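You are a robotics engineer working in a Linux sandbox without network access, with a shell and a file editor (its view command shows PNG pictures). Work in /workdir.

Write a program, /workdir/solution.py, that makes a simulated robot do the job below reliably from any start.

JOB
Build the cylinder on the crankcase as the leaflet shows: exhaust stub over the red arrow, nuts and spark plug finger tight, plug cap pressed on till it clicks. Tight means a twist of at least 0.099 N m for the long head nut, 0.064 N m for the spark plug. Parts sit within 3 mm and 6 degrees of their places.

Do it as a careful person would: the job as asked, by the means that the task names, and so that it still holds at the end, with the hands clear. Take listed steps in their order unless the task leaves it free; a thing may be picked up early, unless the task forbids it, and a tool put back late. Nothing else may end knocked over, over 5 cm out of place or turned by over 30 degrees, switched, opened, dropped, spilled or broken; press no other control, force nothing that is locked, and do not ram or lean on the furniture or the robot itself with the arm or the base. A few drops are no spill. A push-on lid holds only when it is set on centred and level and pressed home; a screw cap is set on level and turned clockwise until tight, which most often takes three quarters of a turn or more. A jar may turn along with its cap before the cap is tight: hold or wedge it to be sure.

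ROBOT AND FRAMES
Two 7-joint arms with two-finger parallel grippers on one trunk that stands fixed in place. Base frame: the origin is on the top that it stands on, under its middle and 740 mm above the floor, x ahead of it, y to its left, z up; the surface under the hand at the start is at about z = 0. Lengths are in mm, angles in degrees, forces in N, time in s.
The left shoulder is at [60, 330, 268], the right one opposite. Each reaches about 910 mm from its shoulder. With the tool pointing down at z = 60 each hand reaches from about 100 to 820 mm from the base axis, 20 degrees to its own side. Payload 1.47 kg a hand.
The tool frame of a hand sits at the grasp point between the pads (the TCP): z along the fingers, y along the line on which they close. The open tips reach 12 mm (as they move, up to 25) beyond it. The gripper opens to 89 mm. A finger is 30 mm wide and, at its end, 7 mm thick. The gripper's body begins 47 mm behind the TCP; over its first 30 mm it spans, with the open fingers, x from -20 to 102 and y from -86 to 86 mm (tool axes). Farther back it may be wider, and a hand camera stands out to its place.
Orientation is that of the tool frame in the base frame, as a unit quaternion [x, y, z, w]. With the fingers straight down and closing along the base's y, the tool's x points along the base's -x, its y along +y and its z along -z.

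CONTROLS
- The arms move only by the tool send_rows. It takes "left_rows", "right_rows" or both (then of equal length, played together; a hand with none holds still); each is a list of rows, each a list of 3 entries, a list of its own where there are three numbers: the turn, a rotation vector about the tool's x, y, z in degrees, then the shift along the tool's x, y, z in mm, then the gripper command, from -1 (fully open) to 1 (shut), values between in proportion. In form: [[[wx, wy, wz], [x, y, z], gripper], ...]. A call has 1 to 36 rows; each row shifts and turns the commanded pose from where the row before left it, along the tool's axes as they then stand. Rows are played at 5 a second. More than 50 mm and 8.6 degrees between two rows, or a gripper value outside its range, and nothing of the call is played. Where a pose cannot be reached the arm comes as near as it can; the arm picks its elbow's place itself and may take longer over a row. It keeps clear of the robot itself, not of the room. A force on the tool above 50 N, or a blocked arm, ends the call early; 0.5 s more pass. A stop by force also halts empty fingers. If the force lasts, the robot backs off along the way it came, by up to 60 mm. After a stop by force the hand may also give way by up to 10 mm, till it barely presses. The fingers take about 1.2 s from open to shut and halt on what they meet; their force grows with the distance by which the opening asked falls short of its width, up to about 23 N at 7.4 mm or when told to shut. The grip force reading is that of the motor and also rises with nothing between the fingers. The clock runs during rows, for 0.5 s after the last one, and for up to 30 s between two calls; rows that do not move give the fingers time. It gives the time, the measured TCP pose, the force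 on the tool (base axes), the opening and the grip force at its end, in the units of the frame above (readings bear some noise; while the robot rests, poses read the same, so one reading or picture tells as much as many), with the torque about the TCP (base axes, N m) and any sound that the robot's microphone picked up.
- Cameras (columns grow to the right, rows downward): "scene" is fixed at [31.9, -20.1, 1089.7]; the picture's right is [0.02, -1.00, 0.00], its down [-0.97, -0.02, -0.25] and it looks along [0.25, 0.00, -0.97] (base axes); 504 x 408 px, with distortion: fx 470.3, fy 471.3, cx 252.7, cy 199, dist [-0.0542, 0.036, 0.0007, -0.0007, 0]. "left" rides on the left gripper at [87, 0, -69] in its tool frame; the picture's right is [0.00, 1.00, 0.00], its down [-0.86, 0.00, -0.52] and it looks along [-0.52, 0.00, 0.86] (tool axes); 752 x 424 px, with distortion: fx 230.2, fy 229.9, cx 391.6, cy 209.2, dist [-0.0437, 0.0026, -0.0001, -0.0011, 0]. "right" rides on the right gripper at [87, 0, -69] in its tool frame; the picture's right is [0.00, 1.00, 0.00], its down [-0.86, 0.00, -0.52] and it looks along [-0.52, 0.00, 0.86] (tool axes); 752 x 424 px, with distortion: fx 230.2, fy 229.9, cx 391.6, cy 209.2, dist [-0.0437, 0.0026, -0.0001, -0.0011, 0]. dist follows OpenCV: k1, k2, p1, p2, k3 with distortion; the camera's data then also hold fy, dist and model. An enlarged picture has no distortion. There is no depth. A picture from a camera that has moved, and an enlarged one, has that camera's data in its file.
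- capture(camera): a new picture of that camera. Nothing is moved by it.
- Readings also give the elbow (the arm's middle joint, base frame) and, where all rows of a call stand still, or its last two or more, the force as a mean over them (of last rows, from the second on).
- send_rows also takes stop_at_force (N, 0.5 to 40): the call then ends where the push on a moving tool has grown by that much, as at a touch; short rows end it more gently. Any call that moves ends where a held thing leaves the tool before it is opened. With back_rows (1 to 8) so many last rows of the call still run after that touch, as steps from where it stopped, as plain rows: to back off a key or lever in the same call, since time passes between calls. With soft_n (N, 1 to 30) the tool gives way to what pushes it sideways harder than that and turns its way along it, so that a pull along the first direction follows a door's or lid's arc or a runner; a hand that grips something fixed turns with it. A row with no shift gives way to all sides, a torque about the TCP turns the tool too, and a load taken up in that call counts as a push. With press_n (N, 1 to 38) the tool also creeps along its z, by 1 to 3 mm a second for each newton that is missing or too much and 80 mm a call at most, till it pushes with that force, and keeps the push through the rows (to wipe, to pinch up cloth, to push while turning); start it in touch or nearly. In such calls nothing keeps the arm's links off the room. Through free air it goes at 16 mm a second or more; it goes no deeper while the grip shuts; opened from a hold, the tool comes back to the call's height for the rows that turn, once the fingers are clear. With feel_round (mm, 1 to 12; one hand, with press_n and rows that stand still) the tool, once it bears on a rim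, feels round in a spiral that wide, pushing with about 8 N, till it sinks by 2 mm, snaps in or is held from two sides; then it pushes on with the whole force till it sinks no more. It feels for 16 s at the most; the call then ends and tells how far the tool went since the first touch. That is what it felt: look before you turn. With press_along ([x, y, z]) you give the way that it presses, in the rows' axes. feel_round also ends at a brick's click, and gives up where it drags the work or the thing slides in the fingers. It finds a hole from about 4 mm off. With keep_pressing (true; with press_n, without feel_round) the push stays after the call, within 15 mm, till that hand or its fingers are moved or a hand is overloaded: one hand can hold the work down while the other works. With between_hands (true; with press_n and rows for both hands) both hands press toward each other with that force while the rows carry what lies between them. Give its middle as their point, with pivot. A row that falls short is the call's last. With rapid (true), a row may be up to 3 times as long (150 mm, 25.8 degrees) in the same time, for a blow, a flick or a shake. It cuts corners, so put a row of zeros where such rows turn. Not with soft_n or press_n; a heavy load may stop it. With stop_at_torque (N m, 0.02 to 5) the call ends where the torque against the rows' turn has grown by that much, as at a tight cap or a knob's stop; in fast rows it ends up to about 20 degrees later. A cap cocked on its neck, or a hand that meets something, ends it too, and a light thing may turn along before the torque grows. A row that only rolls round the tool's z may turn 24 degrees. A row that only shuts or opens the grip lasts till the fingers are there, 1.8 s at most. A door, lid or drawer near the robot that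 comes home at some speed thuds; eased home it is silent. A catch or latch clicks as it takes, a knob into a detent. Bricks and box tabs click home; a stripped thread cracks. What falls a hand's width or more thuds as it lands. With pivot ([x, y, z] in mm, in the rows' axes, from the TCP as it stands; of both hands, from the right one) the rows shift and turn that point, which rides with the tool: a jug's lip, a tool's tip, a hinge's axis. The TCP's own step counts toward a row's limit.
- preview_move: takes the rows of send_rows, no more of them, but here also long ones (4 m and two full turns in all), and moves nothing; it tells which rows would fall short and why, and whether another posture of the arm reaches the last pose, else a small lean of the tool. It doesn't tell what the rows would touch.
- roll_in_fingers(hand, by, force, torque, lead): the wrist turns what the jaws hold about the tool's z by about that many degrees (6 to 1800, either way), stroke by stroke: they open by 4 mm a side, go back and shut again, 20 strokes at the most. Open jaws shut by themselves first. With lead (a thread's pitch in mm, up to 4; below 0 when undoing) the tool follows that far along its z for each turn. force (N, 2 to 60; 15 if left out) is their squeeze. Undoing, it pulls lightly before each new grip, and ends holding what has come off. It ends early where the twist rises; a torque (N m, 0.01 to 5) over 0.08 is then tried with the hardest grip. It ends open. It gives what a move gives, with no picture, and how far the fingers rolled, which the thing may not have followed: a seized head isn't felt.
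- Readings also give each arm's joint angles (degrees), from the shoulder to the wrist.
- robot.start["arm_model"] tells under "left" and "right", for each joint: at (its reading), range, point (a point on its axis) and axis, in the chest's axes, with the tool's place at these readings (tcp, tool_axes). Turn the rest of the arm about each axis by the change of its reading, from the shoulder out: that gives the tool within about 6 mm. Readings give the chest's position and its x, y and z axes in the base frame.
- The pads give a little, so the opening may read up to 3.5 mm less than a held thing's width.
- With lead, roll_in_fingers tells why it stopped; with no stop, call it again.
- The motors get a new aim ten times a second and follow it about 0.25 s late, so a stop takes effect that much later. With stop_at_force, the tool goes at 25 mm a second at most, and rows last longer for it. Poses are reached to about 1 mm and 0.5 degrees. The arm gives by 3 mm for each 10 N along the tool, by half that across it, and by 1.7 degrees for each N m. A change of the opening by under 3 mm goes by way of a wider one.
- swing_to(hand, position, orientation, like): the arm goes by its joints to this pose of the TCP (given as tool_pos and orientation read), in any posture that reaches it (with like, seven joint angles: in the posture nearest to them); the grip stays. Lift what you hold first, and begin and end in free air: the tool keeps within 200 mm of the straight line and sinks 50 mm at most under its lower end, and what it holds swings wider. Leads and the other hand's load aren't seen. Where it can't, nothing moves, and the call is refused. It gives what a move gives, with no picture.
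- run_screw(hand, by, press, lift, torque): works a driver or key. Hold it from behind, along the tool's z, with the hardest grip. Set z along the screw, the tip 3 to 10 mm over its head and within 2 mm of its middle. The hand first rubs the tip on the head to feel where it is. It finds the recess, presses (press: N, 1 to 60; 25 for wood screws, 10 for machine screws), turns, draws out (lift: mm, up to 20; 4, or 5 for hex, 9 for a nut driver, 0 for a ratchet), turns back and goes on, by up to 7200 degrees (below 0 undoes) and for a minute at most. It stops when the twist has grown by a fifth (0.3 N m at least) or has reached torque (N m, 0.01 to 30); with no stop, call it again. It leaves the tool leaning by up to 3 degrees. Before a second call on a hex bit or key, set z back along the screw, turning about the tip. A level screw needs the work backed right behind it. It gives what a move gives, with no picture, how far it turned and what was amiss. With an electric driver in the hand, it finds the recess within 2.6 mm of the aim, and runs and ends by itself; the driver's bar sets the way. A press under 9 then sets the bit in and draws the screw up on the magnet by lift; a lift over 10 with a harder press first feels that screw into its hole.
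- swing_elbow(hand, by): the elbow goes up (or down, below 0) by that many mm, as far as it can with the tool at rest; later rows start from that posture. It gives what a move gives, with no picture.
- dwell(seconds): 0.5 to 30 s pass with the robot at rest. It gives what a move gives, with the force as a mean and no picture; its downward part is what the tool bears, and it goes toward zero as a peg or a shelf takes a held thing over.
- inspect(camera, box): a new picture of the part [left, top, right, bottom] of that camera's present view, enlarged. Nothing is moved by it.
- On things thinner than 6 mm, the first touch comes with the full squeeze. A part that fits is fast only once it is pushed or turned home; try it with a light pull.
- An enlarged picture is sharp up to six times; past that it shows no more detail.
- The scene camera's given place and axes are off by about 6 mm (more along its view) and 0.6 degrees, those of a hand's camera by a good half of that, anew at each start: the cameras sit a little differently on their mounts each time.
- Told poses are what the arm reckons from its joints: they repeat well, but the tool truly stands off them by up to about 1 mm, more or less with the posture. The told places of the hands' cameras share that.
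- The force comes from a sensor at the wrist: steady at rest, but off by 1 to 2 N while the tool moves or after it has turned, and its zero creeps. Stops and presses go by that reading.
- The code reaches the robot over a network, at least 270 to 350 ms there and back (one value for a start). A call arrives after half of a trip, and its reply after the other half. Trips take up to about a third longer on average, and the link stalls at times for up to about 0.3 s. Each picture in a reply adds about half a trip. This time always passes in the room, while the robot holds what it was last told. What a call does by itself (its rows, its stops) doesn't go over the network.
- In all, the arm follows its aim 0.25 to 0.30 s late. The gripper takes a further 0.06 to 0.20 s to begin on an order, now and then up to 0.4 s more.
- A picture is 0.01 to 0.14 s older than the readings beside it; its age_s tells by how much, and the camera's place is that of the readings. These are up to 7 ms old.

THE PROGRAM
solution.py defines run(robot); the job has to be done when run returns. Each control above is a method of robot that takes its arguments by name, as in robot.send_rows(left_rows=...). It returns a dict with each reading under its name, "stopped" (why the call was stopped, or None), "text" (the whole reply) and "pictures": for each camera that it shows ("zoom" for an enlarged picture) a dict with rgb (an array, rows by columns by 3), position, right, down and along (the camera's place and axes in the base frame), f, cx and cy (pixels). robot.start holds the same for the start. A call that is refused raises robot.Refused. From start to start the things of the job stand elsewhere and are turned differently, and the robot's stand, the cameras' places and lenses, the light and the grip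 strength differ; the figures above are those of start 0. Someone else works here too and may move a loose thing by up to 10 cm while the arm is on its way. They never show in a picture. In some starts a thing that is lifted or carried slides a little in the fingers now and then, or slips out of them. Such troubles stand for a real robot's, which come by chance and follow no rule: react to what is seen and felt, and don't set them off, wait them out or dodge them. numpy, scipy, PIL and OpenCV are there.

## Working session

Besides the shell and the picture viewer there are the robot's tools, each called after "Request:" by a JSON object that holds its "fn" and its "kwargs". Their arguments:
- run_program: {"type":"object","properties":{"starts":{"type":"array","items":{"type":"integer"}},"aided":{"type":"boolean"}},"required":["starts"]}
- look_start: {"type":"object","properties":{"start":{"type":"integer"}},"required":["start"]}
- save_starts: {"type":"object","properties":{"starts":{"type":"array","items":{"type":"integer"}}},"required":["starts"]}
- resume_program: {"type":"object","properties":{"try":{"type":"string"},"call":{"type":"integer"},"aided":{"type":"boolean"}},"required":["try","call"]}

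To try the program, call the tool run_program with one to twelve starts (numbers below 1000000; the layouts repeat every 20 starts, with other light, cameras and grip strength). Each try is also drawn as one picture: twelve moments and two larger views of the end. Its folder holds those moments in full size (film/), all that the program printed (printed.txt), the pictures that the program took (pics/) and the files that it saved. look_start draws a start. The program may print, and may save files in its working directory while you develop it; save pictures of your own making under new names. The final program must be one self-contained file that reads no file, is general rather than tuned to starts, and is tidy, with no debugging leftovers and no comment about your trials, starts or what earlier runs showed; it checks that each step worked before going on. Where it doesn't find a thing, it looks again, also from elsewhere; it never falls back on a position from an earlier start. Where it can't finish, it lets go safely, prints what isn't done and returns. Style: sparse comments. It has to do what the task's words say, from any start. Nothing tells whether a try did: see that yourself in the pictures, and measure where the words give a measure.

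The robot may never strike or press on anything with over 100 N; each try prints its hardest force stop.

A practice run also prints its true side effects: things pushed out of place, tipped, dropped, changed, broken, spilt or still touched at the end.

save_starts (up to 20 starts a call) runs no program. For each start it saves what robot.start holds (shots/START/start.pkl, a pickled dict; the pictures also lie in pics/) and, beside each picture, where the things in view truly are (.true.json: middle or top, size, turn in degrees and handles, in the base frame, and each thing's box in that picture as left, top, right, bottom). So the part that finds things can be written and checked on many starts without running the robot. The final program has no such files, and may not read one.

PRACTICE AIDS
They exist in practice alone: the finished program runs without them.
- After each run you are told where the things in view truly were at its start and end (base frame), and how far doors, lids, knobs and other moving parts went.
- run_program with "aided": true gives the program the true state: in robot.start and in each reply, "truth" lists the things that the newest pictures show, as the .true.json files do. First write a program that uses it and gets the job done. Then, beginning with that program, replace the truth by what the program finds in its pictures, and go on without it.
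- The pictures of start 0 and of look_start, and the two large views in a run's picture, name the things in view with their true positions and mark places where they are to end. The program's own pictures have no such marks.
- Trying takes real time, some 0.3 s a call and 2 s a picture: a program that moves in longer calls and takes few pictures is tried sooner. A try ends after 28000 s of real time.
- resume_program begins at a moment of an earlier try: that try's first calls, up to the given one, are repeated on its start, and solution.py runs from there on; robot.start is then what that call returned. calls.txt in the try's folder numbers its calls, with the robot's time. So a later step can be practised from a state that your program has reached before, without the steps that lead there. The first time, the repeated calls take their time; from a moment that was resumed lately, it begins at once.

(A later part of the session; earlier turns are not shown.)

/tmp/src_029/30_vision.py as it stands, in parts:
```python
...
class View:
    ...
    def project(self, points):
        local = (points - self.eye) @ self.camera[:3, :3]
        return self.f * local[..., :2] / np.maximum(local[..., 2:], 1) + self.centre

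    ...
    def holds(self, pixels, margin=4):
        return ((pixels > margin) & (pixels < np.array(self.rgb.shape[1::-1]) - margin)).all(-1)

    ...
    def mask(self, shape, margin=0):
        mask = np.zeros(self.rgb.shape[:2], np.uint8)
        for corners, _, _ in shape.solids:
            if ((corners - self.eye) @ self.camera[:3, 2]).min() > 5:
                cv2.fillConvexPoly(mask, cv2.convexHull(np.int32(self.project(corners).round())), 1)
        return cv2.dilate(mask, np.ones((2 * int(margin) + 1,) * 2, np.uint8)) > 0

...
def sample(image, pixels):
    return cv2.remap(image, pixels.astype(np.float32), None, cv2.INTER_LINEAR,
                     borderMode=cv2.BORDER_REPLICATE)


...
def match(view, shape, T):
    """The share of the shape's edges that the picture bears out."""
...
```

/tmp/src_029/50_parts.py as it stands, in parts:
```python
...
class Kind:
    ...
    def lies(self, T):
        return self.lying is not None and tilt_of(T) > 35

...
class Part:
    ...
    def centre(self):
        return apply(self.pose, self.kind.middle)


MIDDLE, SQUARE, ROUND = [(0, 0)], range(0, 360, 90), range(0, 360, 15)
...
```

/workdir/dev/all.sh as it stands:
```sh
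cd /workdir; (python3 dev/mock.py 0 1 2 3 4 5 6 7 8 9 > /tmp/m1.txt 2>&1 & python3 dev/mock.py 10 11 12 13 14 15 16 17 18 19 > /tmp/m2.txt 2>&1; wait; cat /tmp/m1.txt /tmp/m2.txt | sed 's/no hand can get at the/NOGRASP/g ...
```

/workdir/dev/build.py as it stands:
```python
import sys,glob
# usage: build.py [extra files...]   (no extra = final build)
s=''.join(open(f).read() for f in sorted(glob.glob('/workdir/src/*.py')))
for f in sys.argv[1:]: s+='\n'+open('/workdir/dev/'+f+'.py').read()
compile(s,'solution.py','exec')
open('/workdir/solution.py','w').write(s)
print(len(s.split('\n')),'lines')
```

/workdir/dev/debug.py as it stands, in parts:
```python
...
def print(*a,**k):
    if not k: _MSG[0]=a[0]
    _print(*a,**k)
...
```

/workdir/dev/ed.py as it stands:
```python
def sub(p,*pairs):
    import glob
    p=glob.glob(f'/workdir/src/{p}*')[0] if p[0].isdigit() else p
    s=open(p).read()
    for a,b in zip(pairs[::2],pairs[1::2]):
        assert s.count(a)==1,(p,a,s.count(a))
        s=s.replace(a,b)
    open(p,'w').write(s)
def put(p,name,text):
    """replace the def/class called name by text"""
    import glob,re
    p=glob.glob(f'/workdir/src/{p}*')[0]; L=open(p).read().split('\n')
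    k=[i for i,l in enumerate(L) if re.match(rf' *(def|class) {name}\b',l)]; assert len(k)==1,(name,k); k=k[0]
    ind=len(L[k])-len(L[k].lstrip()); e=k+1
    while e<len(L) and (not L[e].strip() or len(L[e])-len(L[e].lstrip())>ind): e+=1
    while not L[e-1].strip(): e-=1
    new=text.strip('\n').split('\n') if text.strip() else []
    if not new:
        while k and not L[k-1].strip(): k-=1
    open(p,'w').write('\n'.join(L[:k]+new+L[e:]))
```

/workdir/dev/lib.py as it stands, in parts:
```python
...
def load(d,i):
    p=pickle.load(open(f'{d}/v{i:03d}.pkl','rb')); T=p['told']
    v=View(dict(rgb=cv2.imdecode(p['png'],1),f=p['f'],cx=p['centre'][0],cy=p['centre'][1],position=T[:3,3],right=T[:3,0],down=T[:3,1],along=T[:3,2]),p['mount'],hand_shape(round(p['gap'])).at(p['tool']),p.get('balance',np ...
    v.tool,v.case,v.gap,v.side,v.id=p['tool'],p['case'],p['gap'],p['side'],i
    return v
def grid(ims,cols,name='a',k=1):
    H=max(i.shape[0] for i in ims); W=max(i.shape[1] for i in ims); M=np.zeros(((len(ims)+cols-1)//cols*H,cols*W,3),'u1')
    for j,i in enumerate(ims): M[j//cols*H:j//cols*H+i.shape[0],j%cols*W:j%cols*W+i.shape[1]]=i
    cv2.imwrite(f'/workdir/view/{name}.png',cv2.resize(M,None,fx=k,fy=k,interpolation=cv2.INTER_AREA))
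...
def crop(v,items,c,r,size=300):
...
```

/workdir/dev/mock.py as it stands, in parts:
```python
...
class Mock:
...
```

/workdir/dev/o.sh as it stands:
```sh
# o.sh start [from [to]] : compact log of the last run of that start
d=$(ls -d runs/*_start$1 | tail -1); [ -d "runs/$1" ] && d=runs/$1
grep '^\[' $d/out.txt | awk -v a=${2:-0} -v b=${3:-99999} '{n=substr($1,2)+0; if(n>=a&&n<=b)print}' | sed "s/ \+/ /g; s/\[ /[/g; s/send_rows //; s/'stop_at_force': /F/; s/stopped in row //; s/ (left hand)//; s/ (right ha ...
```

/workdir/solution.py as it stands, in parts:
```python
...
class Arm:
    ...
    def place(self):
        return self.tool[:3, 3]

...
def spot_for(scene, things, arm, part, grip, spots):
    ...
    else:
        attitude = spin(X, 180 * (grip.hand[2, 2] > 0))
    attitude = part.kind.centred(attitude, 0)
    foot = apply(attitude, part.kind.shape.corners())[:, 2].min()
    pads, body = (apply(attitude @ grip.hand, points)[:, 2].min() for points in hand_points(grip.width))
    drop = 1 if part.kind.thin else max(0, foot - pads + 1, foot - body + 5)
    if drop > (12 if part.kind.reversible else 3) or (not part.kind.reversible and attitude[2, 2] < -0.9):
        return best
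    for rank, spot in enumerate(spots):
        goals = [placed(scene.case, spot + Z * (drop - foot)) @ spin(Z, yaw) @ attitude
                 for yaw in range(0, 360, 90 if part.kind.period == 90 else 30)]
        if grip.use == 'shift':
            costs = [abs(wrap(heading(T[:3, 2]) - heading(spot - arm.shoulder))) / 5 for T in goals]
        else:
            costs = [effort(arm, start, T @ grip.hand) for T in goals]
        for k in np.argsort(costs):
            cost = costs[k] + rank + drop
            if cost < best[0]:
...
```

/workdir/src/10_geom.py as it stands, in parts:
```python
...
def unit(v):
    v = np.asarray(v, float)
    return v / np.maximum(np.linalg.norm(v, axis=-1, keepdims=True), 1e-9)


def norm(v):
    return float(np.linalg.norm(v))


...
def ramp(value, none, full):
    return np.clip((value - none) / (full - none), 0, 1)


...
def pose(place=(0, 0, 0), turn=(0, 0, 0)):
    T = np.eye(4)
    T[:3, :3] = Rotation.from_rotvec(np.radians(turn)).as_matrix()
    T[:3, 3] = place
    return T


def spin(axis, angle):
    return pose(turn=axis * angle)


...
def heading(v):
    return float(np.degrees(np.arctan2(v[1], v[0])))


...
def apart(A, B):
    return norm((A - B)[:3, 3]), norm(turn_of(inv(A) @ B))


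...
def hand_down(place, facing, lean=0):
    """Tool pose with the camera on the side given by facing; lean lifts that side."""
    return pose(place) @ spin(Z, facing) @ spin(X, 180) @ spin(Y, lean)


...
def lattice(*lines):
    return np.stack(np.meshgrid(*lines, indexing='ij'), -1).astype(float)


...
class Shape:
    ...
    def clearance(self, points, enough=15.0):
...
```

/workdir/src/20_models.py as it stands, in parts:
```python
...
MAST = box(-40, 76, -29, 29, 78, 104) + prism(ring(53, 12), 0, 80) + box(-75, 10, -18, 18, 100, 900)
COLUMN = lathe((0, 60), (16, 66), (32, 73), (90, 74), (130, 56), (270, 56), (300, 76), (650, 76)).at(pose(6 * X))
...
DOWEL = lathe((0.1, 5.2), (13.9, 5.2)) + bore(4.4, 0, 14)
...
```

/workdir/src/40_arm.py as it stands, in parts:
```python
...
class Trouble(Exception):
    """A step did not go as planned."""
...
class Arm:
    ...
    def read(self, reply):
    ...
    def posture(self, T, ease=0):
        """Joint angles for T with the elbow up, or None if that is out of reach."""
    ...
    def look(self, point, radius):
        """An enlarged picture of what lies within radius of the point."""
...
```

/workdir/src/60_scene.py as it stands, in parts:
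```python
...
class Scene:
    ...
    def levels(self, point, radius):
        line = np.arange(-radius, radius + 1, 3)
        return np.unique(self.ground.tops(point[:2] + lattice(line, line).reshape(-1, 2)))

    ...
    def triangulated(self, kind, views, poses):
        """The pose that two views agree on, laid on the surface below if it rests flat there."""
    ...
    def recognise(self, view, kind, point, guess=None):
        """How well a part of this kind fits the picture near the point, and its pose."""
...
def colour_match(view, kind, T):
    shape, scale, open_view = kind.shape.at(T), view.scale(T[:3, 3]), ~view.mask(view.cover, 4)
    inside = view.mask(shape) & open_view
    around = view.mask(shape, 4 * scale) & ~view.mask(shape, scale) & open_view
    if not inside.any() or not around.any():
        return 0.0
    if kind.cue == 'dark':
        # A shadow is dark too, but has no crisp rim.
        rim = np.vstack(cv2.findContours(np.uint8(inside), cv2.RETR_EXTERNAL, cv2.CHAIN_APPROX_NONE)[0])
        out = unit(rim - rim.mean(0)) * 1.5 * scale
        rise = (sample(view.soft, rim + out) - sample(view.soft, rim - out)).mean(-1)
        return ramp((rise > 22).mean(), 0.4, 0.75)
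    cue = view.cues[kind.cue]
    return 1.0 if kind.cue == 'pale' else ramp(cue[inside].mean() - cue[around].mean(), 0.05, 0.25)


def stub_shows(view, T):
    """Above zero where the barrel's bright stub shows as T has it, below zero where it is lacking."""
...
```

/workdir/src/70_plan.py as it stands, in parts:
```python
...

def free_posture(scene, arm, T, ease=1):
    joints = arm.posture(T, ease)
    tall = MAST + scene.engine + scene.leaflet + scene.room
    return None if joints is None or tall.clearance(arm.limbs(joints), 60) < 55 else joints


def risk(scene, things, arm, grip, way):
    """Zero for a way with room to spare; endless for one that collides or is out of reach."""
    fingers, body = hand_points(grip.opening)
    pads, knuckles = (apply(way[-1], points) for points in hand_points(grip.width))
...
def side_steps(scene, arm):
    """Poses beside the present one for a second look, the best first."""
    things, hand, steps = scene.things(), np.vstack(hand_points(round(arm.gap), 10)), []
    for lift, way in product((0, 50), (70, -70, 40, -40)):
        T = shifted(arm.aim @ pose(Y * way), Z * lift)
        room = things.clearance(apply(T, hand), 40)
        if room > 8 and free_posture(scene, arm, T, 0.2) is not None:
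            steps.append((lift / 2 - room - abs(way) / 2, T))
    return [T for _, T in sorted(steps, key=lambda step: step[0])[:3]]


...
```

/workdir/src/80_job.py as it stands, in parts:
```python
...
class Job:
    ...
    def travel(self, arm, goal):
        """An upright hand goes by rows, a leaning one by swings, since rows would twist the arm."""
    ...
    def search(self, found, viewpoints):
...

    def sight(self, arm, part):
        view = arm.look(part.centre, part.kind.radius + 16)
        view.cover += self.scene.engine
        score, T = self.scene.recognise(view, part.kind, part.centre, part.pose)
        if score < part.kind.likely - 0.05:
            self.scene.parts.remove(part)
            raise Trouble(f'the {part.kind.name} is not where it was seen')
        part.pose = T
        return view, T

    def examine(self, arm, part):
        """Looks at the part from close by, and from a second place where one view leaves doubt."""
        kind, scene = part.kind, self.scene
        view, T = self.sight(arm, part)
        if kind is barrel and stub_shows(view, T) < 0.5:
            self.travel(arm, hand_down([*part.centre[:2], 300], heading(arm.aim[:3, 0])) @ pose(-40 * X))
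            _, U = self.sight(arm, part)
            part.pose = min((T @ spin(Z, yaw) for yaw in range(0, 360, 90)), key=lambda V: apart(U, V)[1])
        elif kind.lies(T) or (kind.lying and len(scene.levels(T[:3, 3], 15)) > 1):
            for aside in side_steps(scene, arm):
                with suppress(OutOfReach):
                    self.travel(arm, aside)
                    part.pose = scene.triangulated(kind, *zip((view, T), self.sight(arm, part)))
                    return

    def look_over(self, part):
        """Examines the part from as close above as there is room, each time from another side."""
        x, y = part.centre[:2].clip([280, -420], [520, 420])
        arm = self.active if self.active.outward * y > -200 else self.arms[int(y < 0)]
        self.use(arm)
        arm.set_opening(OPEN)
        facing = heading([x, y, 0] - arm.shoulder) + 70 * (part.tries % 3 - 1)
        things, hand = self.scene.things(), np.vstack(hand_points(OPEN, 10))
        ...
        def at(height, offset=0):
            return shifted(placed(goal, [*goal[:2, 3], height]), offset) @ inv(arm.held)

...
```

```bash
cd /workdir; W=150 sh dev/o.sh 268 39 47; echo; W=150 sh dev/o.sh 260 84 131; python3 - <<'EOF'
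exec(open('/workdir/dev/lib.py').read())
import inspect
print(open('/workdir/dev/lib.py').read()[-1500:])
EOF
```

```text
[39 77s] rec washer v22 [204. -250. 11.1] 1.0 [209.7 -252.1 17. ] T[0.3 2.1 0.2] y0 t0
[39 77s] rec washer v21 [204. -304. 11.1] 1.0 [209.7 -307.2 17. ] T[0.3 2.2 0.2] y0 t0
[39 77s] rec washer v22 [208. -142. 11.1] 1.0 [209.4 -142.1 17. ] T[0.6 2.1 0.2] y0 t0
[39 77s] rec washer v22 [204. -194. 11.1] 1.0 [209.6 -197.1 17. ] T[0.4 2.1 0.2] y0 t0
[39 77s] rec dowel v22 [140. -130. 19.8] 0.81 [129.6 -128.5 -0. ] T[0.4 2.5 0. ] y69 t0
[39 77s] scan v19 missing []
[39 77s] plan right stand 65.03 [442.8 59.2 32.9] y-0 t160.0 az0 open 24 -> [365.3 -68.6 42.8] y-90 t160.0 az-90
[39 77s] plan left fit 25.63 [129.6 -128.5 31.9] y-60 open 24 -> [220.9 19. 96.9] y-45
[39 77s] == take dowel [444.4 59.2 0. ]
[39 77s] plan right stand 65.03 [442.8 59.2 32.9] y-0 t160.0 az0 open 24 -> [365.3 -68.6 42.8] y-90 t160.0 az-90
[41 100s] rec dowel v23 [444.4 59.2 7. ] 0.0 [442.6 58.3 0. ] T[1.4 0.7 -0. ] y-83 t0
[41 100s] FAIL the dowel is not where it was seen
[41 100s] RECOVER None [416.7 57.7 116.2] y0 t160.0 az-0 23.9 [32.7 14. 19.2 123.7 -36.1 35.5 79.2]
[44 106s] rec dowel v25 [444. 50. 19.8] 0.9 [442.5 57.4 -0. ] T[1.5 1.6 0. ] y-83 t0
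[44 106s] scan v24 missing []
[44 106s] == take dowel [442.5 57.4 -0. ]
[44 106s] plan right stand 65.27 [440.9 57.4 32.9] y-0 t160.0 az0 open 24 -> [365.3 -68.6 42.8] y-90 t160.0 az-90
[46 117s] rec dowel v26 [442.5 57.4 7. ] 0.0 [443.2 58.6 -0. ] T[0.8 0.4 0. ] y-83 t0
[46 117s] FAIL the dowel is not where it was seen
[46 117s] RECOVER None [414.5 55.7 116.5] y-0 t160.0 az0 23.6 [31.4 13.3 20.3 124.7 -36.3 34.9 79.6]

[84 179s] put down [400.6 -160.4 9.9] y150 t0.0 [15.2 -6.6 11.3 144.9 1.9 41.6 55.3]
[84 179s] == take nut [131.9 -268.9 5.9] y81 t90.0 az-9
[84 179s] plan left stand 73.98 [149.8 -271.7 29.5] y-9 t145.0 az171 open 21.8 -> [376.6 -369.1 37.6] y-3 t125.0 az-3
[89 202s] plan left stand 59.99 [149.8 -271.7 29.5] y-9 t145.0 az171 open 21.8 -> [375. -368.9 37.6] y-3 t125.0 az-3
[99 221s] rec nut v26 [141.8 -270.5 5.9] 0.72 [130.5 -269. 6.6] y82 t90.9 az-8 T[1.6 -0.5 0.6] y172 t90
[103 227s] rec nut v27 [140.4 -270.5 6.4] 0.61 [130.8 -269.4 6.8] y82 t90.0 az-8 T[1.3 -0.2 0.2] y172 t90
[103 227s] tri [130.5 -269.2 6.5] y82 t90.0 az-8 T[1.7 -0.3 0.5] y172 t90
[103 227s] plan left stand 63.32 [151.8 -272.4 31.3] y-8 t145.0 az172 open 21.8 -> [373.8 -369. 37.6] y-3 t125.0 az-3
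[110 248s] grasped 14.9 [0.1 0. -0.2] [64.1 56.9 2. 52.2 27.4 91.4 52.8]
[114 252s] REFUSED swing_to it found no way there; nothing moved
[115 252s] REFUSED swing_to it found no way there; nothing moved
[116 252s] REFUSED swing_to it found no way there; nothing moved
[117 255s] > {} [left hand out of reach approached as far as the arm can: row 4 (row 4: the arm would meet the other arm; short by 7.0 mm and 3.0 degr
[117 255s] SHORT [373.9 -369. 114.6] y-3 t125.0 az-3 at [308.6 -340.4 121.7] y-19 t158.2 az0 [78.6 53.6 -5.3 57.8 -18.8 64.5 65.5] ["left joints allow
[117 255s] FAIL the left arm fell short
[117 255s] RECOVER None [308.6 -340.4 121.7] y-19 t158.2 az0 14.9 [78.6 53.6 -5.3 57.8 -18.8 64.5 65.5]
[118 255s] REFUSED swing_to it found no way there; nothing moved
[124 270s] > {F3} [17: touch] [386.5 -368.1 40.8] [0.0 -0.2 0.3] 14.9
[126 273s] put down [408.5 -371.7 16.4] y-99 t90.0 az171 [75.9 55.9 -0.7 58.9 -38.5 56.8 -93.5]
[126 273s] == take nut [408.5 -371.7 16.4] y-99 t90.0 az171
[126 273s] plan right stand 32.81 [406.5 -371.4 40. ] y-9 t145.0 az171 open 28.8 -> [397.6 -346.7 37.6] y-88 t125.0 az-88
[127 273s] REFUSED swing_to it found no way there; nothing moved
v.gap,v.side,v.id=p['tool'],p['case'],p['gap'],p['side'],i
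    return v
def grid(ims,cols,name='a',k=1):
    H=max(i.shape[0] for i in ims); W=max(i.shape[1] for i in ims); M=np.zeros(((len(ims)+cols-1)//cols*H,cols*W,3),'u1')
    for j,i in enumerate(ims): M[j//cols*H:j//cols*H+i.shape[0],j%cols*W:j%cols*W+i.shape[1]]=i
    cv2.imwrite(f'/workdir/view/{name}.png',cv2.resize(M,None,fx=k,fy=k,interpolation=cv2.INTER_AREA))
def meta(d,i): return pickle.load(open(f'{d}/v{i:03d}.pkl','rb'))
def ids(d): return [int(f[-7:-4]) for f in sorted(glob.glob(d+'/v???.pkl'))]
KN={'barrel':barrel,'copper':head_gasket,'green base':base_gasket,'cylinder head':head,'washer':washer,'dowel':dowel,'nut':nut,'cap':cap,'spark':plug}
def kind_of(t): return next((k for n,k in KN.items() if n in t['name']),None)
def true_case(tr):
    g=[t for t in tr if 'green base' in t['name']][0]['centre']; return pose([g[0]+17,g[1]-305,0])
def crop(v,items,c,r,size=300):
    p=v.project(np.asarray(c,float)); h=r*v.scale(np.asarray(c,float)); k=size/(2*h); M=np.array([[k,0,size/2-k*p[0]],[0,k,size/2-k*p[1]]])
    im=cv2.warpAffine(v.rgb.astype('u1')[:,:,::-1],M,(size,size),flags=cv2.INTER_CUBIC)
    for shape,T in items:
        pts,px,al,ac,_=v.outline(shape,T)
        if len(px)==0: continue
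        off,fo=v.edge_offsets(px,al,ac,4)
        for q,o,f in zip(px*k+M[:,2],off,fo):
            cv2.circle(im,tuple(int(x) for x in q*16),18,(0,255,0) if f and abs(o)<1.3 else (255,0,255),-1,cv2.LINE_AA,4)
    return im
```

```bash
cd /workdir; python3 - <<'EOF'
exec(open('/workdir/dev/lib.py').read())
d='runs/031_start268'; ims=[]
for i,p in ((23,[442.6,58.3,0]),(26,[443.2,58.6,0]),(25,[442.5,57.4,0])):
    v=load(d,i); T=pose(p)
    print(i,match(v,DOWEL,T),colour_match(v,dowel,T))
    ims.append(crop(v,[(DOWEL,T)],np.array(p)+7*Z,25,400))
grid(ims,3)
EOF
W=170 sh dev/o.sh 271 51 84; W=170 sh dev/o.sh 276 119 141;  W=170 sh dev/o.sh 277 67 94
```

```text
23 0.5064935064935064 0.0
26 0.5714285714285714 0.0
25 0.9047619047619048 1.0
[51 123s] rec head v25 [206. 214. 26.8] 0.85 [198.6 221.6 8.3] y74 t9.0 T[-0.7 -0.5 -0.1] y-106 t9
[51 123s] scan v24 missing []
[51 123s] plan left fit 8.8 [320.3 -91.6 41.9] y-15 open 24 -> [271.2 69.4 96.9] y-30
[51 123s] plan left fit 30.28 [291.3 -291.7 41.9] y-15 open 24 -> [271.2 69.4 96.9] y30
[51 123s] == take nut [188.8 -151.4 6.1] y134 t92.2 az44
[51 123s] plan left shift 92.8 [188. -143.1 25.9] y-10 open 39 -> [416. -12.7 37. ] y-100
[53 141s] rec nut v26 [195.9 -144.5 5.7] 0.85 [189.9 -153.2 6.8] y134 t89.1 az43 T[0.8 0.4 -0. ] y44 t90
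[55 144s] rec nut v27 [197.2 -146.4 7. ] 0.75 [189.4 -153.5 6.3] y133 t89.3 az44 T[1.3 0.6 0.6] y44 t90
[55 144s] tri [189.6 -153.3 6.5] y134 t90.0 az44 T[1.1 0.4 0.5] y44 t90
[55 144s] plan left shift 98.58 [189. -145. 26.7] y-10 open 32 -> [416.1 -12.7 37.1] y-101
[60 163s] grasped 24.5 [0.7 0. 0.2] [37.9 16.2 38.4 120.9 -13.5 47.1 74.1]
[62 172s] > {F3} [17: touch] [416.0 -12.0 36.5] [-0.3 -0.3 0.1] 24.5
[64 176s] put down [407.7 -13.3 17. ] y43 t90.0 az-47 [11.2 15.5 34. 120.9 -11.7 46.6 -48.7]
[64 176s] plan left stand 17.27 [419.1 -25.4 40.6] y-47 t150.0 az133 open 28.8 -> [455.3 -88. 36.5] y-105 t120.0 az-105
[72 189s] rec nut v28 [414.6 -20.6 17. ] 0.85 [404.7 -13.9 16.6] y44 t90.3 az-46 T[1.4 0.1 0.5] y-46 t90
[76 194s] rec nut v29 [411.6 -21.1 16.5] 0.77 [405.8 -17.2 18.5] y43 t89.2 az-47 T[0.5 3.6 -1.6] y-46 t90
[76 194s] tri [404.9 -14.1 16.5] y43 t90.0 az-47 T[1.3 0.4 0.5] y-46 t90
[76 194s] plan left stand 15.31 [417.1 -27.3 40.1] y-47 t145.0 az133 open 28.8 -> [449. -87.2 37.6] y-90 t125.0 az-90
[82 206s] FAIL the fingers missed the nut
[82 206s] RECOVER None [417.4 -27.5 40. ] y-47 t145.1 az133 0.0 [44.3 49.9 1.7 74.7 -2. 90.3 -0.8]
[119 289s] put down [363.9 -39.1 9.9] y60 t0.0 [20.4 1. 23.4 136.7 -0.6 42.4 -15.7]
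[119 289s] == take plug cap [431.5 -21.8 6.9] y89 t65.7 az-1
[119 289s] plan right shift 86.57 [451.1 -22. 33.2] y179 open 33.6 -> [364.1 45.2 45.8] y-91
[121 296s] rec plug cap v28 [456.8 -22. 18.3] 0.69 [430.1 -19.7 9.2] y90 t65.9 az-0 T[0.5 -1.1 0.5] y-115 t65
[123 301s] rec plug cap v29 [455.5 -19.9 20.5] 0.64 [429.6 -19.7 8.7] y89 t65.4 az-1 T[1.1 -1. 0.8] y-115 t65
[123 301s] tri [429.9 -19.7 8.7] y89 t64.9 az-0 T[0.9 -1.1 0.5] y-115 t65
[123 301s] plan right shift 80.35 [458. -20. 41.3] y180 open 33.6 -> [364.2 53.8 52.1] y-91
[128 316s] grasped 19.6 [-0.2 0. -0.1] [6.7 17.4 32.8 118.6 -12.8 47.2 -132.4]
[130 326s] > {F3} [17: touch] [364.2 53.6 51.1] [0.3 0.4 0.6] 19.6
[132 329s] put down [363.9 25.7 19.4] y179 t64.9 az89 [42.7 12.5 9.1 121.8 -2.7 45.9 144.1]
[132 329s] plan right stand 17.8 [364.3 58.3 55.3] y89 t145.0 az-91 open 33.6 -> [409.1 184.7 54.7] y120 t150.1 az120
[140 342s] rec plug cap v30 [364.2 50.9 31.2] 0.38 [364.2 77.6 18.8] y-1 t87.8 az-91 T[0.5 7.1 0.1] y-91 t90
[140 342s] FAIL the plug cap is not where it was seen
[140 342s] RECOVER None [363. 91. 116.7] y89 t145.3 az-91 34.0 [61.7 42.1 -0.2 75.8 -15.4 93.5 -24.4]
[67 178s] put down [345.1 -110.7 9.9] y30 t0.0 [37.3 19.6 22.6 113.3 -9.9 49. 95.2]
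[67 178s] == take spark plug [482.4 -166.2 5.6] y109 t71.8 az1
[67 178s] plan left shift 78.84 [501.9 -165.8 30.8] y-179 t162.0 az1 open 36.5 -> [444.5 -11.5 41.5] y121 t162.0 az-59
[69 185s] rec spark plug v32 [512.8 -165.5 15.6] 0.5 [483.5 -167.7 5.8] y111 t70.6 az1 T[-0.7 0.3 -0.5] y-121 t71
[71 191s] rec spark plug v33 [513.7 -167.3 16.5] 0.54 [484. -168. 5.5] y88 t70.2 az1 T[-1.1 0.4 -0.3] y-121 t71
[71 191s] tri [483.5 -167.7 6.2] y88 t71.3 az1 T[-0.8 0.3 -0.4] y-121 t71
[71 191s] plan left shift 73.22 [503. -167.4 31.4] y-179 t162.0 az1 open 36.5 -> [444.6 -11.5 41.6] y121 t162.0 az-59
[79 212s] grasped 23.1 [0.7 0. 0.3] [50.8 34.7 3.5 91.2 -23.3 45.7 -110.6]
[81 222s] > {F3} [18: touch] [445.4 -12.1 42.0] [0.2 0.1 0.4] 23.1
[83 225s] put down [434.7 5.3 16.3] y28 t71.3 az-59 [87.9 9.4 -47.1 135.1 31. 24.1 136. ]
[83 225s] plan left stand 5.41 [448.6 -18.2 50.6] y-59 t145.0 az121 open 36.5 -> [447.2 28.8 45.6] y-81 t143.7 az-81
[93 242s] rec spark plug v34 [450.1 -20.8 30.8] 0.31 [450.4 -24.1 25. ] y-146 t100.6 az125 T[17.7 -28.6 -0.1] y24 t99
[93 242s] FAIL the spark plug is not where it was seen
[93 242s] RECOVER None [466.4 -49.4 117.3] y-59 t145.0 az121 36.8 [46. 59.3 1.2 45.2 -8.5 109.7 -12.8]
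```

View /workdir/view/a.png

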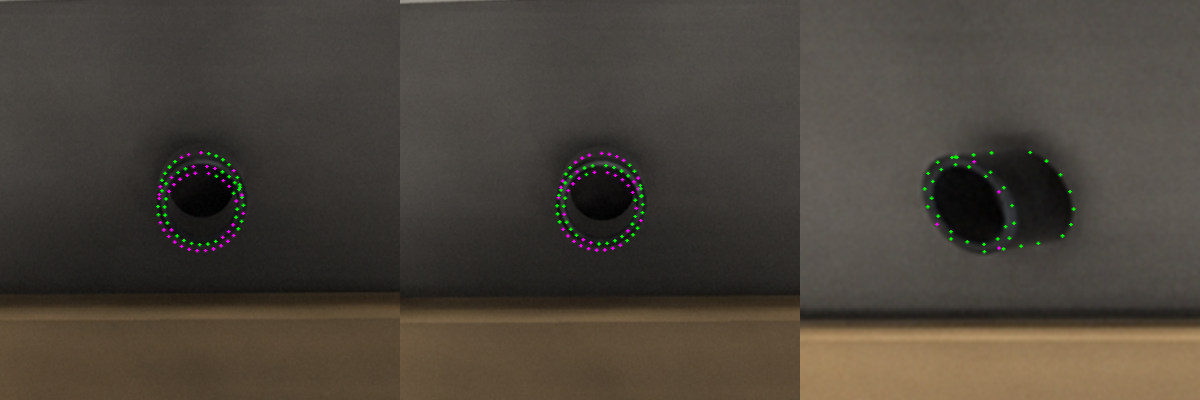

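```bash
cd /workdir; python3 - <<'EOF'
exec(open('/workdir/dev/lib.py').read())
R={}
for d in sorted(glob.glob('runs/0[123]*_start*')):
    if not glob.glob(d+'/v001.pkl'): continue
    try: v=load(d,1)
    except Exception as e: continue
    s=int(d.split('start')[1])
    pts=lattice(range(130,160,5),range(-60,100,10),[0])[:,:,0]
    px=v.project(pts); ok=v.holds(px)
    if not ok.any():
        pts=lattice(range(490,515,5),range(300,400,10),[0])[:,:,0]; px=v.project(pts); ok=v.holds(px)
    if ok.any(): R.setdefault(s%20,{})[s]=np.median(sample(v.rgb,px)[ok],0).astype(int)
for k in sorted(R): print(k,*[f"{s}:{','.join(map(str,c))}" for s,c in R[k].items()][-6:])
EOF
```

```text
0 60:136,124,110 80:114,114,113 100:96,93,88 120:98,94,91 220:125,119,100 260:124,118,114
1 61:100,92,88 101:117,113,109 161:129,121,113 181:101,97,93 221:124,119,114 241:139,132,122
2 102:125,122,119 122:102,97,91 162:139,123,110 182:113,109,103 242:119,117,116 262:129,116,103
3 103:113,108,105 163:153,136,125 183:115,109,103 223:118,117,113 243:112,104,98 263:139,132,127
4 44:114,109,109 84:110,105,98 104:108,107,104 124:141,134,123 164:148,139,131 184:126,123,116
5 105:122,117,105 125:120,114,108 165:122,116,106 185:102,98,86 265:121,121,112
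6 46:150,146,134 86:109,99,94 106:137,122,110 126:123,112,100 166:150,141,133 186:120,108,101
7 67:114,114,111 87:109,101,94 107:119,117,112 227:141,134,127 247:118,112,108 267:113,108,105
8 88:106,104,98 108:121,111,99 168:98,98,98 188:123,117,103 228:128,131,124 268:125,117,111
9 69:103,92,82 89:134,120,107 109:120,114,108 229:119,107,100 249:134,132,121 269:121,116,111
10 10:108,105,100 110:147,134,124 130:120,117,113 170:140,131,119 190:117,107,104
11 111:151,143,138 131:124,117,111 151:105,98,91 231:129,132,129 251:130,126,123 271:115,109,102
12 12:105,104,98 72:104,99,100 92:125,115,100 172:121,110,96 192:106,100,90
13 13:130,122,113 53:116,109,104 73:128,123,115 93:116,112,103 233:120,114,106 273:118,115,106
14 34:93,91,88 114:126,124,122 174:113,111,102 194:102,99,94
15 35:109,106,96 175:125,115,102 195:133,120,106 235:135,122,112
16 16:111,108,107 76:123,111,99 96:112,102,92 236:112,100,89 256:114,103,94 276:105,93,81
17 37:124,110,96 57:125,119,113 77:114,113,111 97:121,118,118 237:120,115,112 277:152,141,127
18 178:134,129,122 198:128,123,115
19 39:118,113,110 59:136,124,110 79:112,106,96 239:99,97,98 259:119,114,107 279:107,103,98
```

```bash
cd /workdir; cat > /tmp/t.py <<'EOF'
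exec(open('/workdir/dev/lib.py').read())
import re
def stats(view,T):
    shape, scale, open_view = DOWEL.at(T), view.scale(T[:3, 3]), ~view.mask(view.cover, 4)
    inside = view.mask(shape) & open_view
    if not inside.any(): return None
    rim = np.vstack(cv2.findContours(np.uint8(inside), cv2.RETR_EXTERNAL, cv2.CHAIN_APPROX_NONE)[0])
    out = unit(rim - rim.mean(0)) * scale
    o=sample(view.soft, rim + 1.5*out).mean(-1); i=sample(view.soft, rim - 1.5*out).mean(-1); i2=sample(view.soft, rim - .5*out).mean(-1)
    dark=np.percentile(view.soft[inside].mean(-1),15)/np.median(o)
    return ((o-i)>22).mean(),(np.minimum(i,i2)/o<.9).mean(),dark,scale
P=[];N=[]
for d in sorted(glob.glob('runs/0[123]*_start*')):
    try: L=open(d+'/out.txt').read().split('\n')
    except: continue
    for l in L:
        m=re.match(r'.* rec dowel v(\d+) \[.*?\] ([\d.]+) \[(.*?)\] y(\S+) t(\S+)( az\S+)? TRUE d\[(.*?)\]',l)
        if not m: continue
        T=pose(np.array(m[3].split(),float))
        if m[6]: T=T@spin(Z,float(m[6][3:]))@spin(Y,float(m[5]))
        try: v=load(d,int(m[1]))
        except: continue
        s=stats(v,T); e=norm(np.array(m[7].split(),float)); mt=match(v,DOWEL,T)
        if s and mt>.35: (P if e<8 else N).append((d[5:],int(m[1]),round(mt,2),*np.round(s,2),round(e)))
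pickle.dump((P,N),open('/tmp/pn.pkl','wb'))
print(len(P),len(N))
for r in sorted(P,key=lambda r:r[3])[:16]: print('P',*r)
for r in sorted(N,key=lambda r:-r[2])[:25]: print('N',*r)
EOF
python3 /tmp/t.py
```

```text
361 68
P 031_start268 23 0.51 0.3 0.73 0.62 6.29 2
P 031_start268 29 0.58 0.33 0.62 0.69 6.39 1
P 031_start268 26 0.57 0.34 0.66 0.68 6.38 1
P 020_start68 23 0.57 0.45 0.8 0.75 6.52 1
P 027_start228 30 0.57 0.56 0.89 0.67 6.34 1
P 027_start228 26 0.52 0.62 0.84 0.66 6.38 1
P 020_start60 30 0.57 0.65 0.91 0.58 6.78 1
P 020_start60 27 0.46 0.66 0.89 0.59 6.86 1
P 013_start34 25 0.79 0.69 0.96 0.7 3.14 1
P 021_start84 14 0.67 0.69 0.69 0.46 2.42 0
P 027_start228 34 0.52 0.69 0.84 0.65 6.34 1
P 020_start79 22 0.47 0.72 0.74 0.52 6.98 1
P 020_start68 29 0.65 0.73 0.91 0.72 6.48 2
P 027_start220 25 0.44 0.74 0.92 0.57 7.19 2
P 031_start277 30 0.65 0.75 0.86 0.52 6.91 1
P 021_start97 20 0.74 0.76 0.76 0.44 2.52 1
N 021_start80 8 0.81 1.0 1.0 0.42 2.22 215
N 012_start36 10 0.77 0.36 0.42 0.82 2.75 432
N 031_start271 9 0.76 0.52 0.52 0.8 2.41 377
N 014_start16 25 0.74 1.0 1.0 0.48 2.4 13
N 024_start174 9 0.71 0.84 0.84 0.79 1.63 95
N 022_start111 9 0.7 0.57 0.58 0.79 2.44 382
N 020_start76 38 0.69 0.49 0.51 0.71 3.05 253
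N 029_start256 10 0.69 0.5 0.54 0.69 2.8 432
N 020_start76 33 0.67 0.5 0.52 0.71 3.04 253
N 031_start265 21 0.67 1.0 1.0 0.43 2.38 294
N 018_start51 9 0.66 0.52 0.55 0.79 2.46 383
N 027_start231 9 0.66 0.53 0.54 0.79 2.44 384
N 027_start236 10 0.64 0.53 0.54 0.65 2.76 432
N 022_start131 9 0.62 0.52 0.55 0.78 2.44 383
N 013_start20 8 0.6 1.0 1.0 0.4 1.85 217
N 018_start57 11 0.59 0.46 0.47 0.67 2.64 76
N 020_start71 9 0.58 0.51 0.52 0.79 2.47 383
N 024_start164 13 0.56 0.44 0.47 0.69 2.67 95
N 014_start4 13 0.54 0.5 0.53 0.68 2.67 92
N 020_start76 10 0.54 0.48 0.49 0.71 2.75 430
N 021_start91 6 0.54 0.43 0.41 0.84 2.56 348
N 024_start166 12 0.54 0.46 0.46 0.66 2.62 149
N 029_start243 9 0.53 0.49 0.48 0.58 2.29 323
N 018_start44 12 0.51 0.47 0.53 0.68 2.64 93
N 018_start46 15 0.51 0.44 0.46 0.66 2.62 148
```

```bash
cd /workdir && cat > /tmp/p3.py <<'EOF'
exec(open('dev/ed.py').read())
sub('60',"""        out = unit(rim - rim.mean(0)) * 1.5 * scale
        rise = (sample(view.soft, rim + out) - sample(view.soft, rim - out)).mean(-1)
        return ramp((rise > 22).mean(), 0.4, 0.75)
""","""        out = unit(rim - rim.mean(0)) * scale
        beyond, *within = (sample(view.soft, rim + way * out).mean(-1) for way in (1.5, -0.5, -1.5))
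        return ramp((np.minimum(*within) < 0.9 * beyond).mean(), 0.45, 0.7)
""")
put('80','sight','''
    def sight(self, arm, part):
        view = arm.look(part.centre, part.kind.radius + 16)
        view.cover += self.scene.engine
        score, T = self.scene.recognise(view, part.kind, part.centre, part.pose)
        if score < part.kind.likely - 0.05:
            return None
        part.pose = T
        return view, T
''')
put('80','examine','''
    def examine(self, arm, part):
        """Looks at the part from close by, and from a second place where one view leaves doubt."""
        kind, scene = part.kind, self.scene
        first = last = self.sight(arm, part)
        T = part.pose
        if first and kind is barrel and stub_shows(*first) < 0.5:
            self.travel(arm, hand_down([*part.centre[:2], 300], heading(arm.aim[:3, 0])) @ pose(-40 * X))
            last = self.sight(arm, part)
            part.pose = min((T @ spin(Z, yaw) for yaw in SQUARE), key=lambda U: apart(U, part.pose)[1])
        elif not first or kind.lies(T) or (kind.lying and len(scene.levels(T[:3, 3], 15)) > 1):
            for aside in side_steps(scene, arm):
                with suppress(OutOfReach):
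                    self.travel(arm, aside)
                    last = self.sight(arm, part)
                    if last:
                        part.pose = scene.triangulated(kind, *zip(first, last)) if first else part.pose
                        break
        if not last:
            scene.parts.remove(part)
            raise Trouble(f'the {kind.name} is not where it was seen')
''')
put('70','free_posture','''
def free_posture(scene, arm, T, ease=1):
    joints = arm.posture(T, ease)
    if joints is None:
        return None
    limbs, tall = arm.limbs(joints), MAST + scene.engine + scene.leaflet + scene.room
    clear = tall.clearance(limbs, 60) > 55 and COLUMN.clearance(limbs - arm.shoulder * [1, -1, 0], 95) > 90
    return joints if clear else None
''')
sub('70','step[0])[:3]]','step[0])[:2]]')
EOF
python3 /tmp/p3.py && python3 dev/build.py && sh dev/all.sh > /tmp/all2.txt; diff <(sed 's/ sim.*cpu [0-9]*//' /tmp/all.txt) <(sed 's/ sim.*cpu [0-9]*//' /tmp/all2.txt)
```

```text
1895 lines
1,4c1,4
< 0 d:r8 d:r33 g:r29 barr:r1 g:l1 head:r5 l3 l9 l16 l23 n:l0 n:l27 n:lstand35/62 n:l5 n:rstand24/42 n:r2 plug:l1 cap:l7 []
< 1 d:r8 d:rstand20/44 d:r8 g:r16 barr:r4 g:l1 head:r0 l11 l17 l24 l58 n:l19 n:l14 n:l17 n:r1 plug:r3 cap:r0 []
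< 2 d:r20 d:l36 g:r22 barr:r1 g:l1 head:r5 r12 l13 l20 l29 n:l9 n:l9 n:r0 n:rstand37/65 n:r4 plug:r3 cap:rstand20/58 cap:r0 []
< 3 d:r8 d:r9 g:l49 barr:l1 g:l1 head:r16 r5 r4 r10 l13 n:r6 n:r1 n:r4 n:rstand50/28 n:r1 plug:r3 cap:l18 []
---
> 0 d:r8 d:r33 g:l51 barr:l1 g:l1 head:r9 l3 l53 l66 r56 n:r0 n:l30 n:lstand35/62 n:l5 n:rstand24/42 n:r2 plug:l1 cap:l7 []
> 1 d:r8 d:rstand20/44 d:r8 g:r16 barr:r4 g:l1 head:r0 l11 l17 r53 r52 n:r16 n:rstand19/62 n:r7 n:l17 n:r1 plug:r3 cap:r0 []
> 2 d:r20 d:rstand30/60 d:r12 g:r22 barr:r1 g:l1 head:r5 r12 l13 l20 r53 n:r0 n:l5 n:r0 n:rstand37/65 n:r4 plug:r3 cap:rstand20/58 cap:r0 []
> 3 d:r8 d:r9 g:l49 barr:l1 g:l1 head:r60 r5 r4 r11 l13 n:r24 n:r1 n:r4 n:rstand50/28 n:r1 plug:r3 cap:l18 []
6,20c6,20
< 5 d:r8 d:rstand30/52 d:r8 g:r28 barr:r7 g:l1 head:r7 l7 l13 l20 l27 n:lstand19/51 n:l0 n:l12 n:l19 n:rstand19/53 n:r0 plug:l11 cap:r0 []
< 6 d:l19 d:l8 g:r28 barr:r2 g:l1 head:r12 r0 r10 l10 l17 n:l13 n:r7 n:r1 n:r3 plug:r3 cap:r0 []
< 7 d:r27 d:l15 g:r28 barr:r8 g:l1 head:r11 r0 r10 l10 l17 n:l9 n:l11 n:r0 n:rstand50/45 n:r4 plug:rstand35/55 plug:r0 cap:r0 []
< 8 d:rstand19/68 d:r8 d:l9 g:r22 barr:r1 g:l1 head:r7 l3 l9 l16 l23 n:l38 n:l1 n:l14 n:rstand19/48 n:r0 plug:r3 cap:r6 []
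< 9 d:r12 d:r8 g:r28 barr:r5 g:l1 head:l10 l0 l3 l10 l22 n:l20 n:r0 n:rstand50/25 n:r4 n:rstand50/35 n:r0 plug:r38 cap:rshift35/81 cap:rstand24/4 cap:r0 []
< 10 d:r9 d:r41 g:r28 barr:r12 g:l1 head:l5 l4 l7 l14 l21 n:l5 n:l29 n:l16 n:r6 plug:r3 cap:l21 []
< 11 d:l30 d:l8 g:r28 barr:r8 g:l1 head:r12 r0 r10 l11 l22 n:r28 n:r3 n:r6 n:rshift19/107 n:rstand35/17 n:r0 plug:l20 cap:l13 []
< 12 d:r8 d:r8 g:r22 barr:r1 g:l1 head:r4 l3 l9 l16 l28 n:l4 n:l12 n:l10 n:l2 plug:r0 cap:l30 []
< 13 d:r27 d:r11 g:r28 barr:r13 g:l1 head:r14 r5 r14 l13 l20 n:l4 n:l2 n:l12 n:r0 plug:r8 cap:lshift18/97 cap:lstand35/5 cap:l4 []
< 14 d:r34 d:r8 g:r22 barr:r2 g:l1 head:l1 l3 l9 l16 l29 n:l10 n:l2 n:l16 n:r2 plug:l23 cap:l0 []
< 15 d:r47 d:l28 g:r28 barr:r10 g:l1 head:r11 r4 r10 l14 l21 n:l7 n:l1 n:l10 n:r7 plug:r2 cap:r5 []
< 16 d:rstand37/60 d:r8 d:lstand20/101 d:l9 g:r23 barr:r6 g:l1 head:r5 l17 l22 l28 l33 n:l9 n:l8 n:l51 n:r0 plug:r3 cap:rshift0/86 cap:rstand35/0 cap:r14 []
< 17 d:r8 d:l52 g:r29 barr:r8 g:l1 head:r11 r0 r10 l10 l17 n:l0 n:l1 n:r6 n:l38 plug:lshift0/73 plug:lstand35/1 plug:l1 cap:l0 []
< 18 d:r8 d:r8 g:r28 barr:r8 g:l1 head:r12 r4 r10 l14 l21 n:l0 n:l2 n:r11 n:l9 plug:l9 cap:l0 []
< 19 d:r14 d:r8 g:r16 barr:r0 g:l1 head:r0 l9 l16 l23 l54 n:l13 n:l7 n:r18 cap:rstand20/53 n:rstand30/31 n:r2 plug:r9 cap:r0 []
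---
> 5 d:r8 d:rstand30/52 d:r8 g:l51 barr:l4 g:l1 head:r7 l7 l51 l66 r56 n:rstand19/51 n:r3 n:r9 n:l16 n:rstand19/53 n:r0 plug:rstand30/60 plug:r3 cap:r0 []
> 6 d:rstand30/53 d:r9 d:r8 g:l49 barr:l3 g:l1 head:r51 r0 r10 l10 l17 n:lstand19/58 n:l4 n:r7 n:r1 n:r3 plug:r3 cap:r0 []
> 7 d:r27 d:l15 g:l49 barr:l1 g:l1 head:r11 r0 r10 l10 l17 n:l9 n:l11 n:r0 n:rstand50/45 n:r4 plug:rstand35/55 plug:r0 cap:r0 []
> 8 d:rstand19/68 d:r8 d:l9 g:l51 barr:l1 g:l1 head:r7 l3 l52 l67 r57 n:r34 n:r4 n:r6 n:rstand45/58 n:r2 plug:r3 cap:r6 []
> 9 d:r12 d:r8 g:l49 barr:l0 g:l1 head:l10 l0 l3 l10 l22 n:rstand30/57 n:r5 n:r2 n:rstand50/25 n:r4 n:rstand50/35 n:r0 plug:r38 cap:rshift35/81 cap:rstand24/4 cap:r0 []
> 10 d:r9 d:r41 g:r28 barr:r11 g:l1 head:l5 l4 l7 l14 l21 n:l5 n:lstand19/73 n:l4 n:l16 n:r6 plug:r3 cap:rstand30/59 cap:r4 []
> 11 d:l30 d:l8 g:r28 barr:r8 g:l1 head:l57 l0 l3 l11 l22 n:r28 n:r3 n:r6 n:rshift19/107 n:rstand35/17 n:r0 plug:rstand20/57 plug:r0 cap:rstand19/59 cap:r0 []
> 12 d:r8 d:r8 g:l51 barr:l1 g:l1 head:r4 l3 l51 l66 r70 n:l4 n:l12 n:l10 n:l2 plug:r0 cap:rstand20/56 cap:r0 []
> 13 d:r27 d:r11 g:l52 barr:l2 g:l1 head:l60 l5 l7 l13 l38 n:l5 n:l2 n:l12 n:r0 plug:r8 cap:lshift35/110 cap:lstand35/7 cap:l2 []
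> 14 d:r34 d:r8 g:r22 barr:r2 g:l1 head:l1 l3 l9 l16 r52 n:l8 n:l2 n:rstand19/49 n:r3 n:r5 plug:rstand29/56 plug:r0 cap:r8 []
> 15 d:r47 d:rstand30/59 d:r8 g:l49 barr:l4 g:l1 head:r11 r4 r10 l14 l21 n:l7 n:l1 n:l10 n:r7 plug:r2 cap:r5 []
> 16 d:rstand37/60 d:r8 d:lstand23/149 d:l9 g:l51 barr:l2 g:l1 head:r5 l17 l64 l72 r64 n:l9 n:l8 n:rstand20/49 n:r1 n:r3 plug:r3 cap:rshift0/86 cap:rstand35/0 cap:r14 []
> 17 d:r8 d:l52 g:l49 barr:l1 g:l1 head:l51 l0 l3 l10 l17 n:l0 n:l1 n:r6 n:rstand30/64 n:r5 plug:rshift35/84 plug:rstand25/1 plug:r2 cap:r0 []
> 18 d:r8 d:r8 g:r28 barr:r8 g:l1 head:r55 r4 r10 l14 l21 n:l0 n:l2 n:r11 n:rstand19/57 n:r3 plug:r3 cap:r0 []
> 19 d:r14 d:r8 g:r16 barr:r0 g:l1 head:r0 l9 l16 r51 r52 n:r0 n:r4 n:r18 cap:rstand20/53 n:rstand30/31 n:r2 plug:r9 cap:r0 []
```

```bash
cd /workdir; cat > /tmp/t.py <<'EOF'
import sys; sys.argv=sys.argv[:1]
exec(open('/workdir/dev/mock.py').read())
import re
r=Mock(0); j=Job(r); out=[]
def cl(a,q): 
    L=a.limbs(q)-a.shoulder*[1,-1,0]; c=[COLUMN.clearance(p[None],300) for p in L]; k=int(np.argmin(c)); return round(c[k]),k,round(L[k,2])
print(j.arms[0].shoulder)
for d in sorted(glob.glob('runs/0[23]*_start*')):
    try: L=open(d+'/out.txt').read().split('\n')
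    except: continue
    side=0
    for l in L:
        m=re.search(r' plan (left|right)',l)
        if m: side=m[1]=='right'
        m=re.search(r' (grasped|put down) .*\[([^\]]*)\]$',l)
        if m: out.append((*cl(j.arms[side],np.array(m[2].split(),float)),'ok',d[5:]))
        m=re.search(r'SHORT .* at .*?\] .*?\[([^\]]*)\]',l)
        if m and 'other arm' in prev: out.append((*cl(j.arms[side],np.array(m[1].split(),float)),'BAD',d[5:]))
        prev=l
out.sort()
print(*[o for o in out[:14]],sep='\n'); print([o for o in out if o[3]=='BAD'])
a=j.arms[0]
for z in 37,115,200: print(z,cl(a,a.posture(hand_down([373.9,-369,z],-3,55))))
EOF
python3 /tmp/t.py
```

```text
[ 59.87 330.12 268.  ]
(35, 15, 325, 'ok', '027_start237')
(36, 14, 336, 'ok', '031_start265')
(36, 15, 325, 'ok', '027_start235')
(37, 14, 337, 'ok', '020_start69')
(37, 14, 337, 'ok', '027_start223')
(37, 14, 337, 'ok', '027_start229')
(37, 14, 337, 'ok', '029_start249')
(38, 14, 336, 'ok', '027_start236')
(38, 14, 338, 'ok', '020_start63')
(38, 14, 338, 'ok', '029_start243')
(39, 14, 337, 'ok', '027_start220')
(39, 14, 337, 'ok', '027_start228')
(39, 14, 339, 'ok', '022_start100')
(39, 14, 339, 'ok', '029_start243')
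[(44, 13, 341, 'BAD', '031_start260'), (109, 11, 541, 'BAD', '028_start241'), (110, 17, 484, 'BAD', '029_start241')]
37 (54, 11, 179)
115 (37, 9, 263)
200 (29, 14, 329)
```

```bash
cd /workdir && cat > /tmp/p4.py <<'EOF'
exec(open('dev/ed.py').read())
put('70','free_posture','''
def free_posture(scene, arm, T, ease=1):
    joints = arm.posture(T, ease)
    tall = MAST + scene.engine + scene.leaflet + scene.room
    return None if joints is None or tall.clearance(arm.limbs(joints), 60) < 55 else joints
''')
sub('70',"    for rank, spot in enumerate(spots):\n","    for rank, spot in enumerate(sorted(spots, key=lambda place: arm.outward * place[1] < -220)):\n")
EOF
python3 /tmp/p4.py && python3 dev/build.py && sh dev/all.sh > /tmp/all2.txt; diff <(sed 's/ sim.*cpu [0-9]*//' /tmp/all.txt) <(sed 's/ sim.*cpu [0-9]*//' /tmp/all2.txt); awk 'length>120{print FILENAME": "FNR": "$0}' src/*.py; python3 -m pyflakes solution.py 2>&1 | head; cat dev/limit.py
```

```text
1892 lines
14c14
< 13 d:r27 d:r11 g:r28 barr:r13 g:l1 head:r14 r5 r14 l13 l20 n:l4 n:l2 n:l12 n:r0 plug:r8 cap:lshift18/97 cap:lstand35/5 cap:l4 []
---
> 13 d:r27 d:r11 g:r28 barr:r13 g:l1 head:r14 r5 r14 l13 l20 n:l4 n:l2 n:l12 n:r0 plug:r8 cap:lshift18/95 cap:lstand35/5 cap:l4 []
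17c17
< 16 d:rstand37/60 d:r8 d:lstand20/101 d:l9 g:r23 barr:r6 g:l1 head:r5 l17 l22 l28 l33 n:l9 n:l8 n:l51 n:r0 plug:r3 cap:rshift0/86 cap:rstand35/0 cap:r14 []
---
> 16 d:rstand37/60 d:r8 d:lstand20/101 d:l9 g:r23 barr:r6 g:l1 head:r5 l17 l22 l28 l33 n:l9 n:l8 n:l51 n:r0 plug:r3 cap:rshift0/86 cap:rstand35/0 cap:r6 []
src/30_vision.py: 64:         response = cv2.GaussianBlur(plan, (0, 0), sigma) - (1.8 if size < 50 else 1.1) * cv2.GaussianBlur(plan, (0, 0), 2.5 * sigma)
src/60_scene.py: 33:         fixed = (ROBOT + HOLDERS.at(self.case) + self.room + self.leaflet + (self.engine if engine else Shape())).plain()
src/80_job.py: 344:             grip = Grip(inv(arm.held), round(arm.width), arm.release, 0, 'shift' if part.kind.lies(part.pose) else 'stand')
python3.13: No module named pyflakes

_R=[0]; _MAXR=[12]; _MAXT=[5000]
def _lim(j):
    _R[0]+=1
    if _R[0]>_MAXR[0]: raise RuntimeError('too many recoveries')
_wrap(Job,'recover',None,_lim)
def _lim2(j,k,s):
    if _time.time()-_T0>_MAXT[0]: raise RuntimeError('time')
_wrap(Job,'fit',None,_lim2)
```

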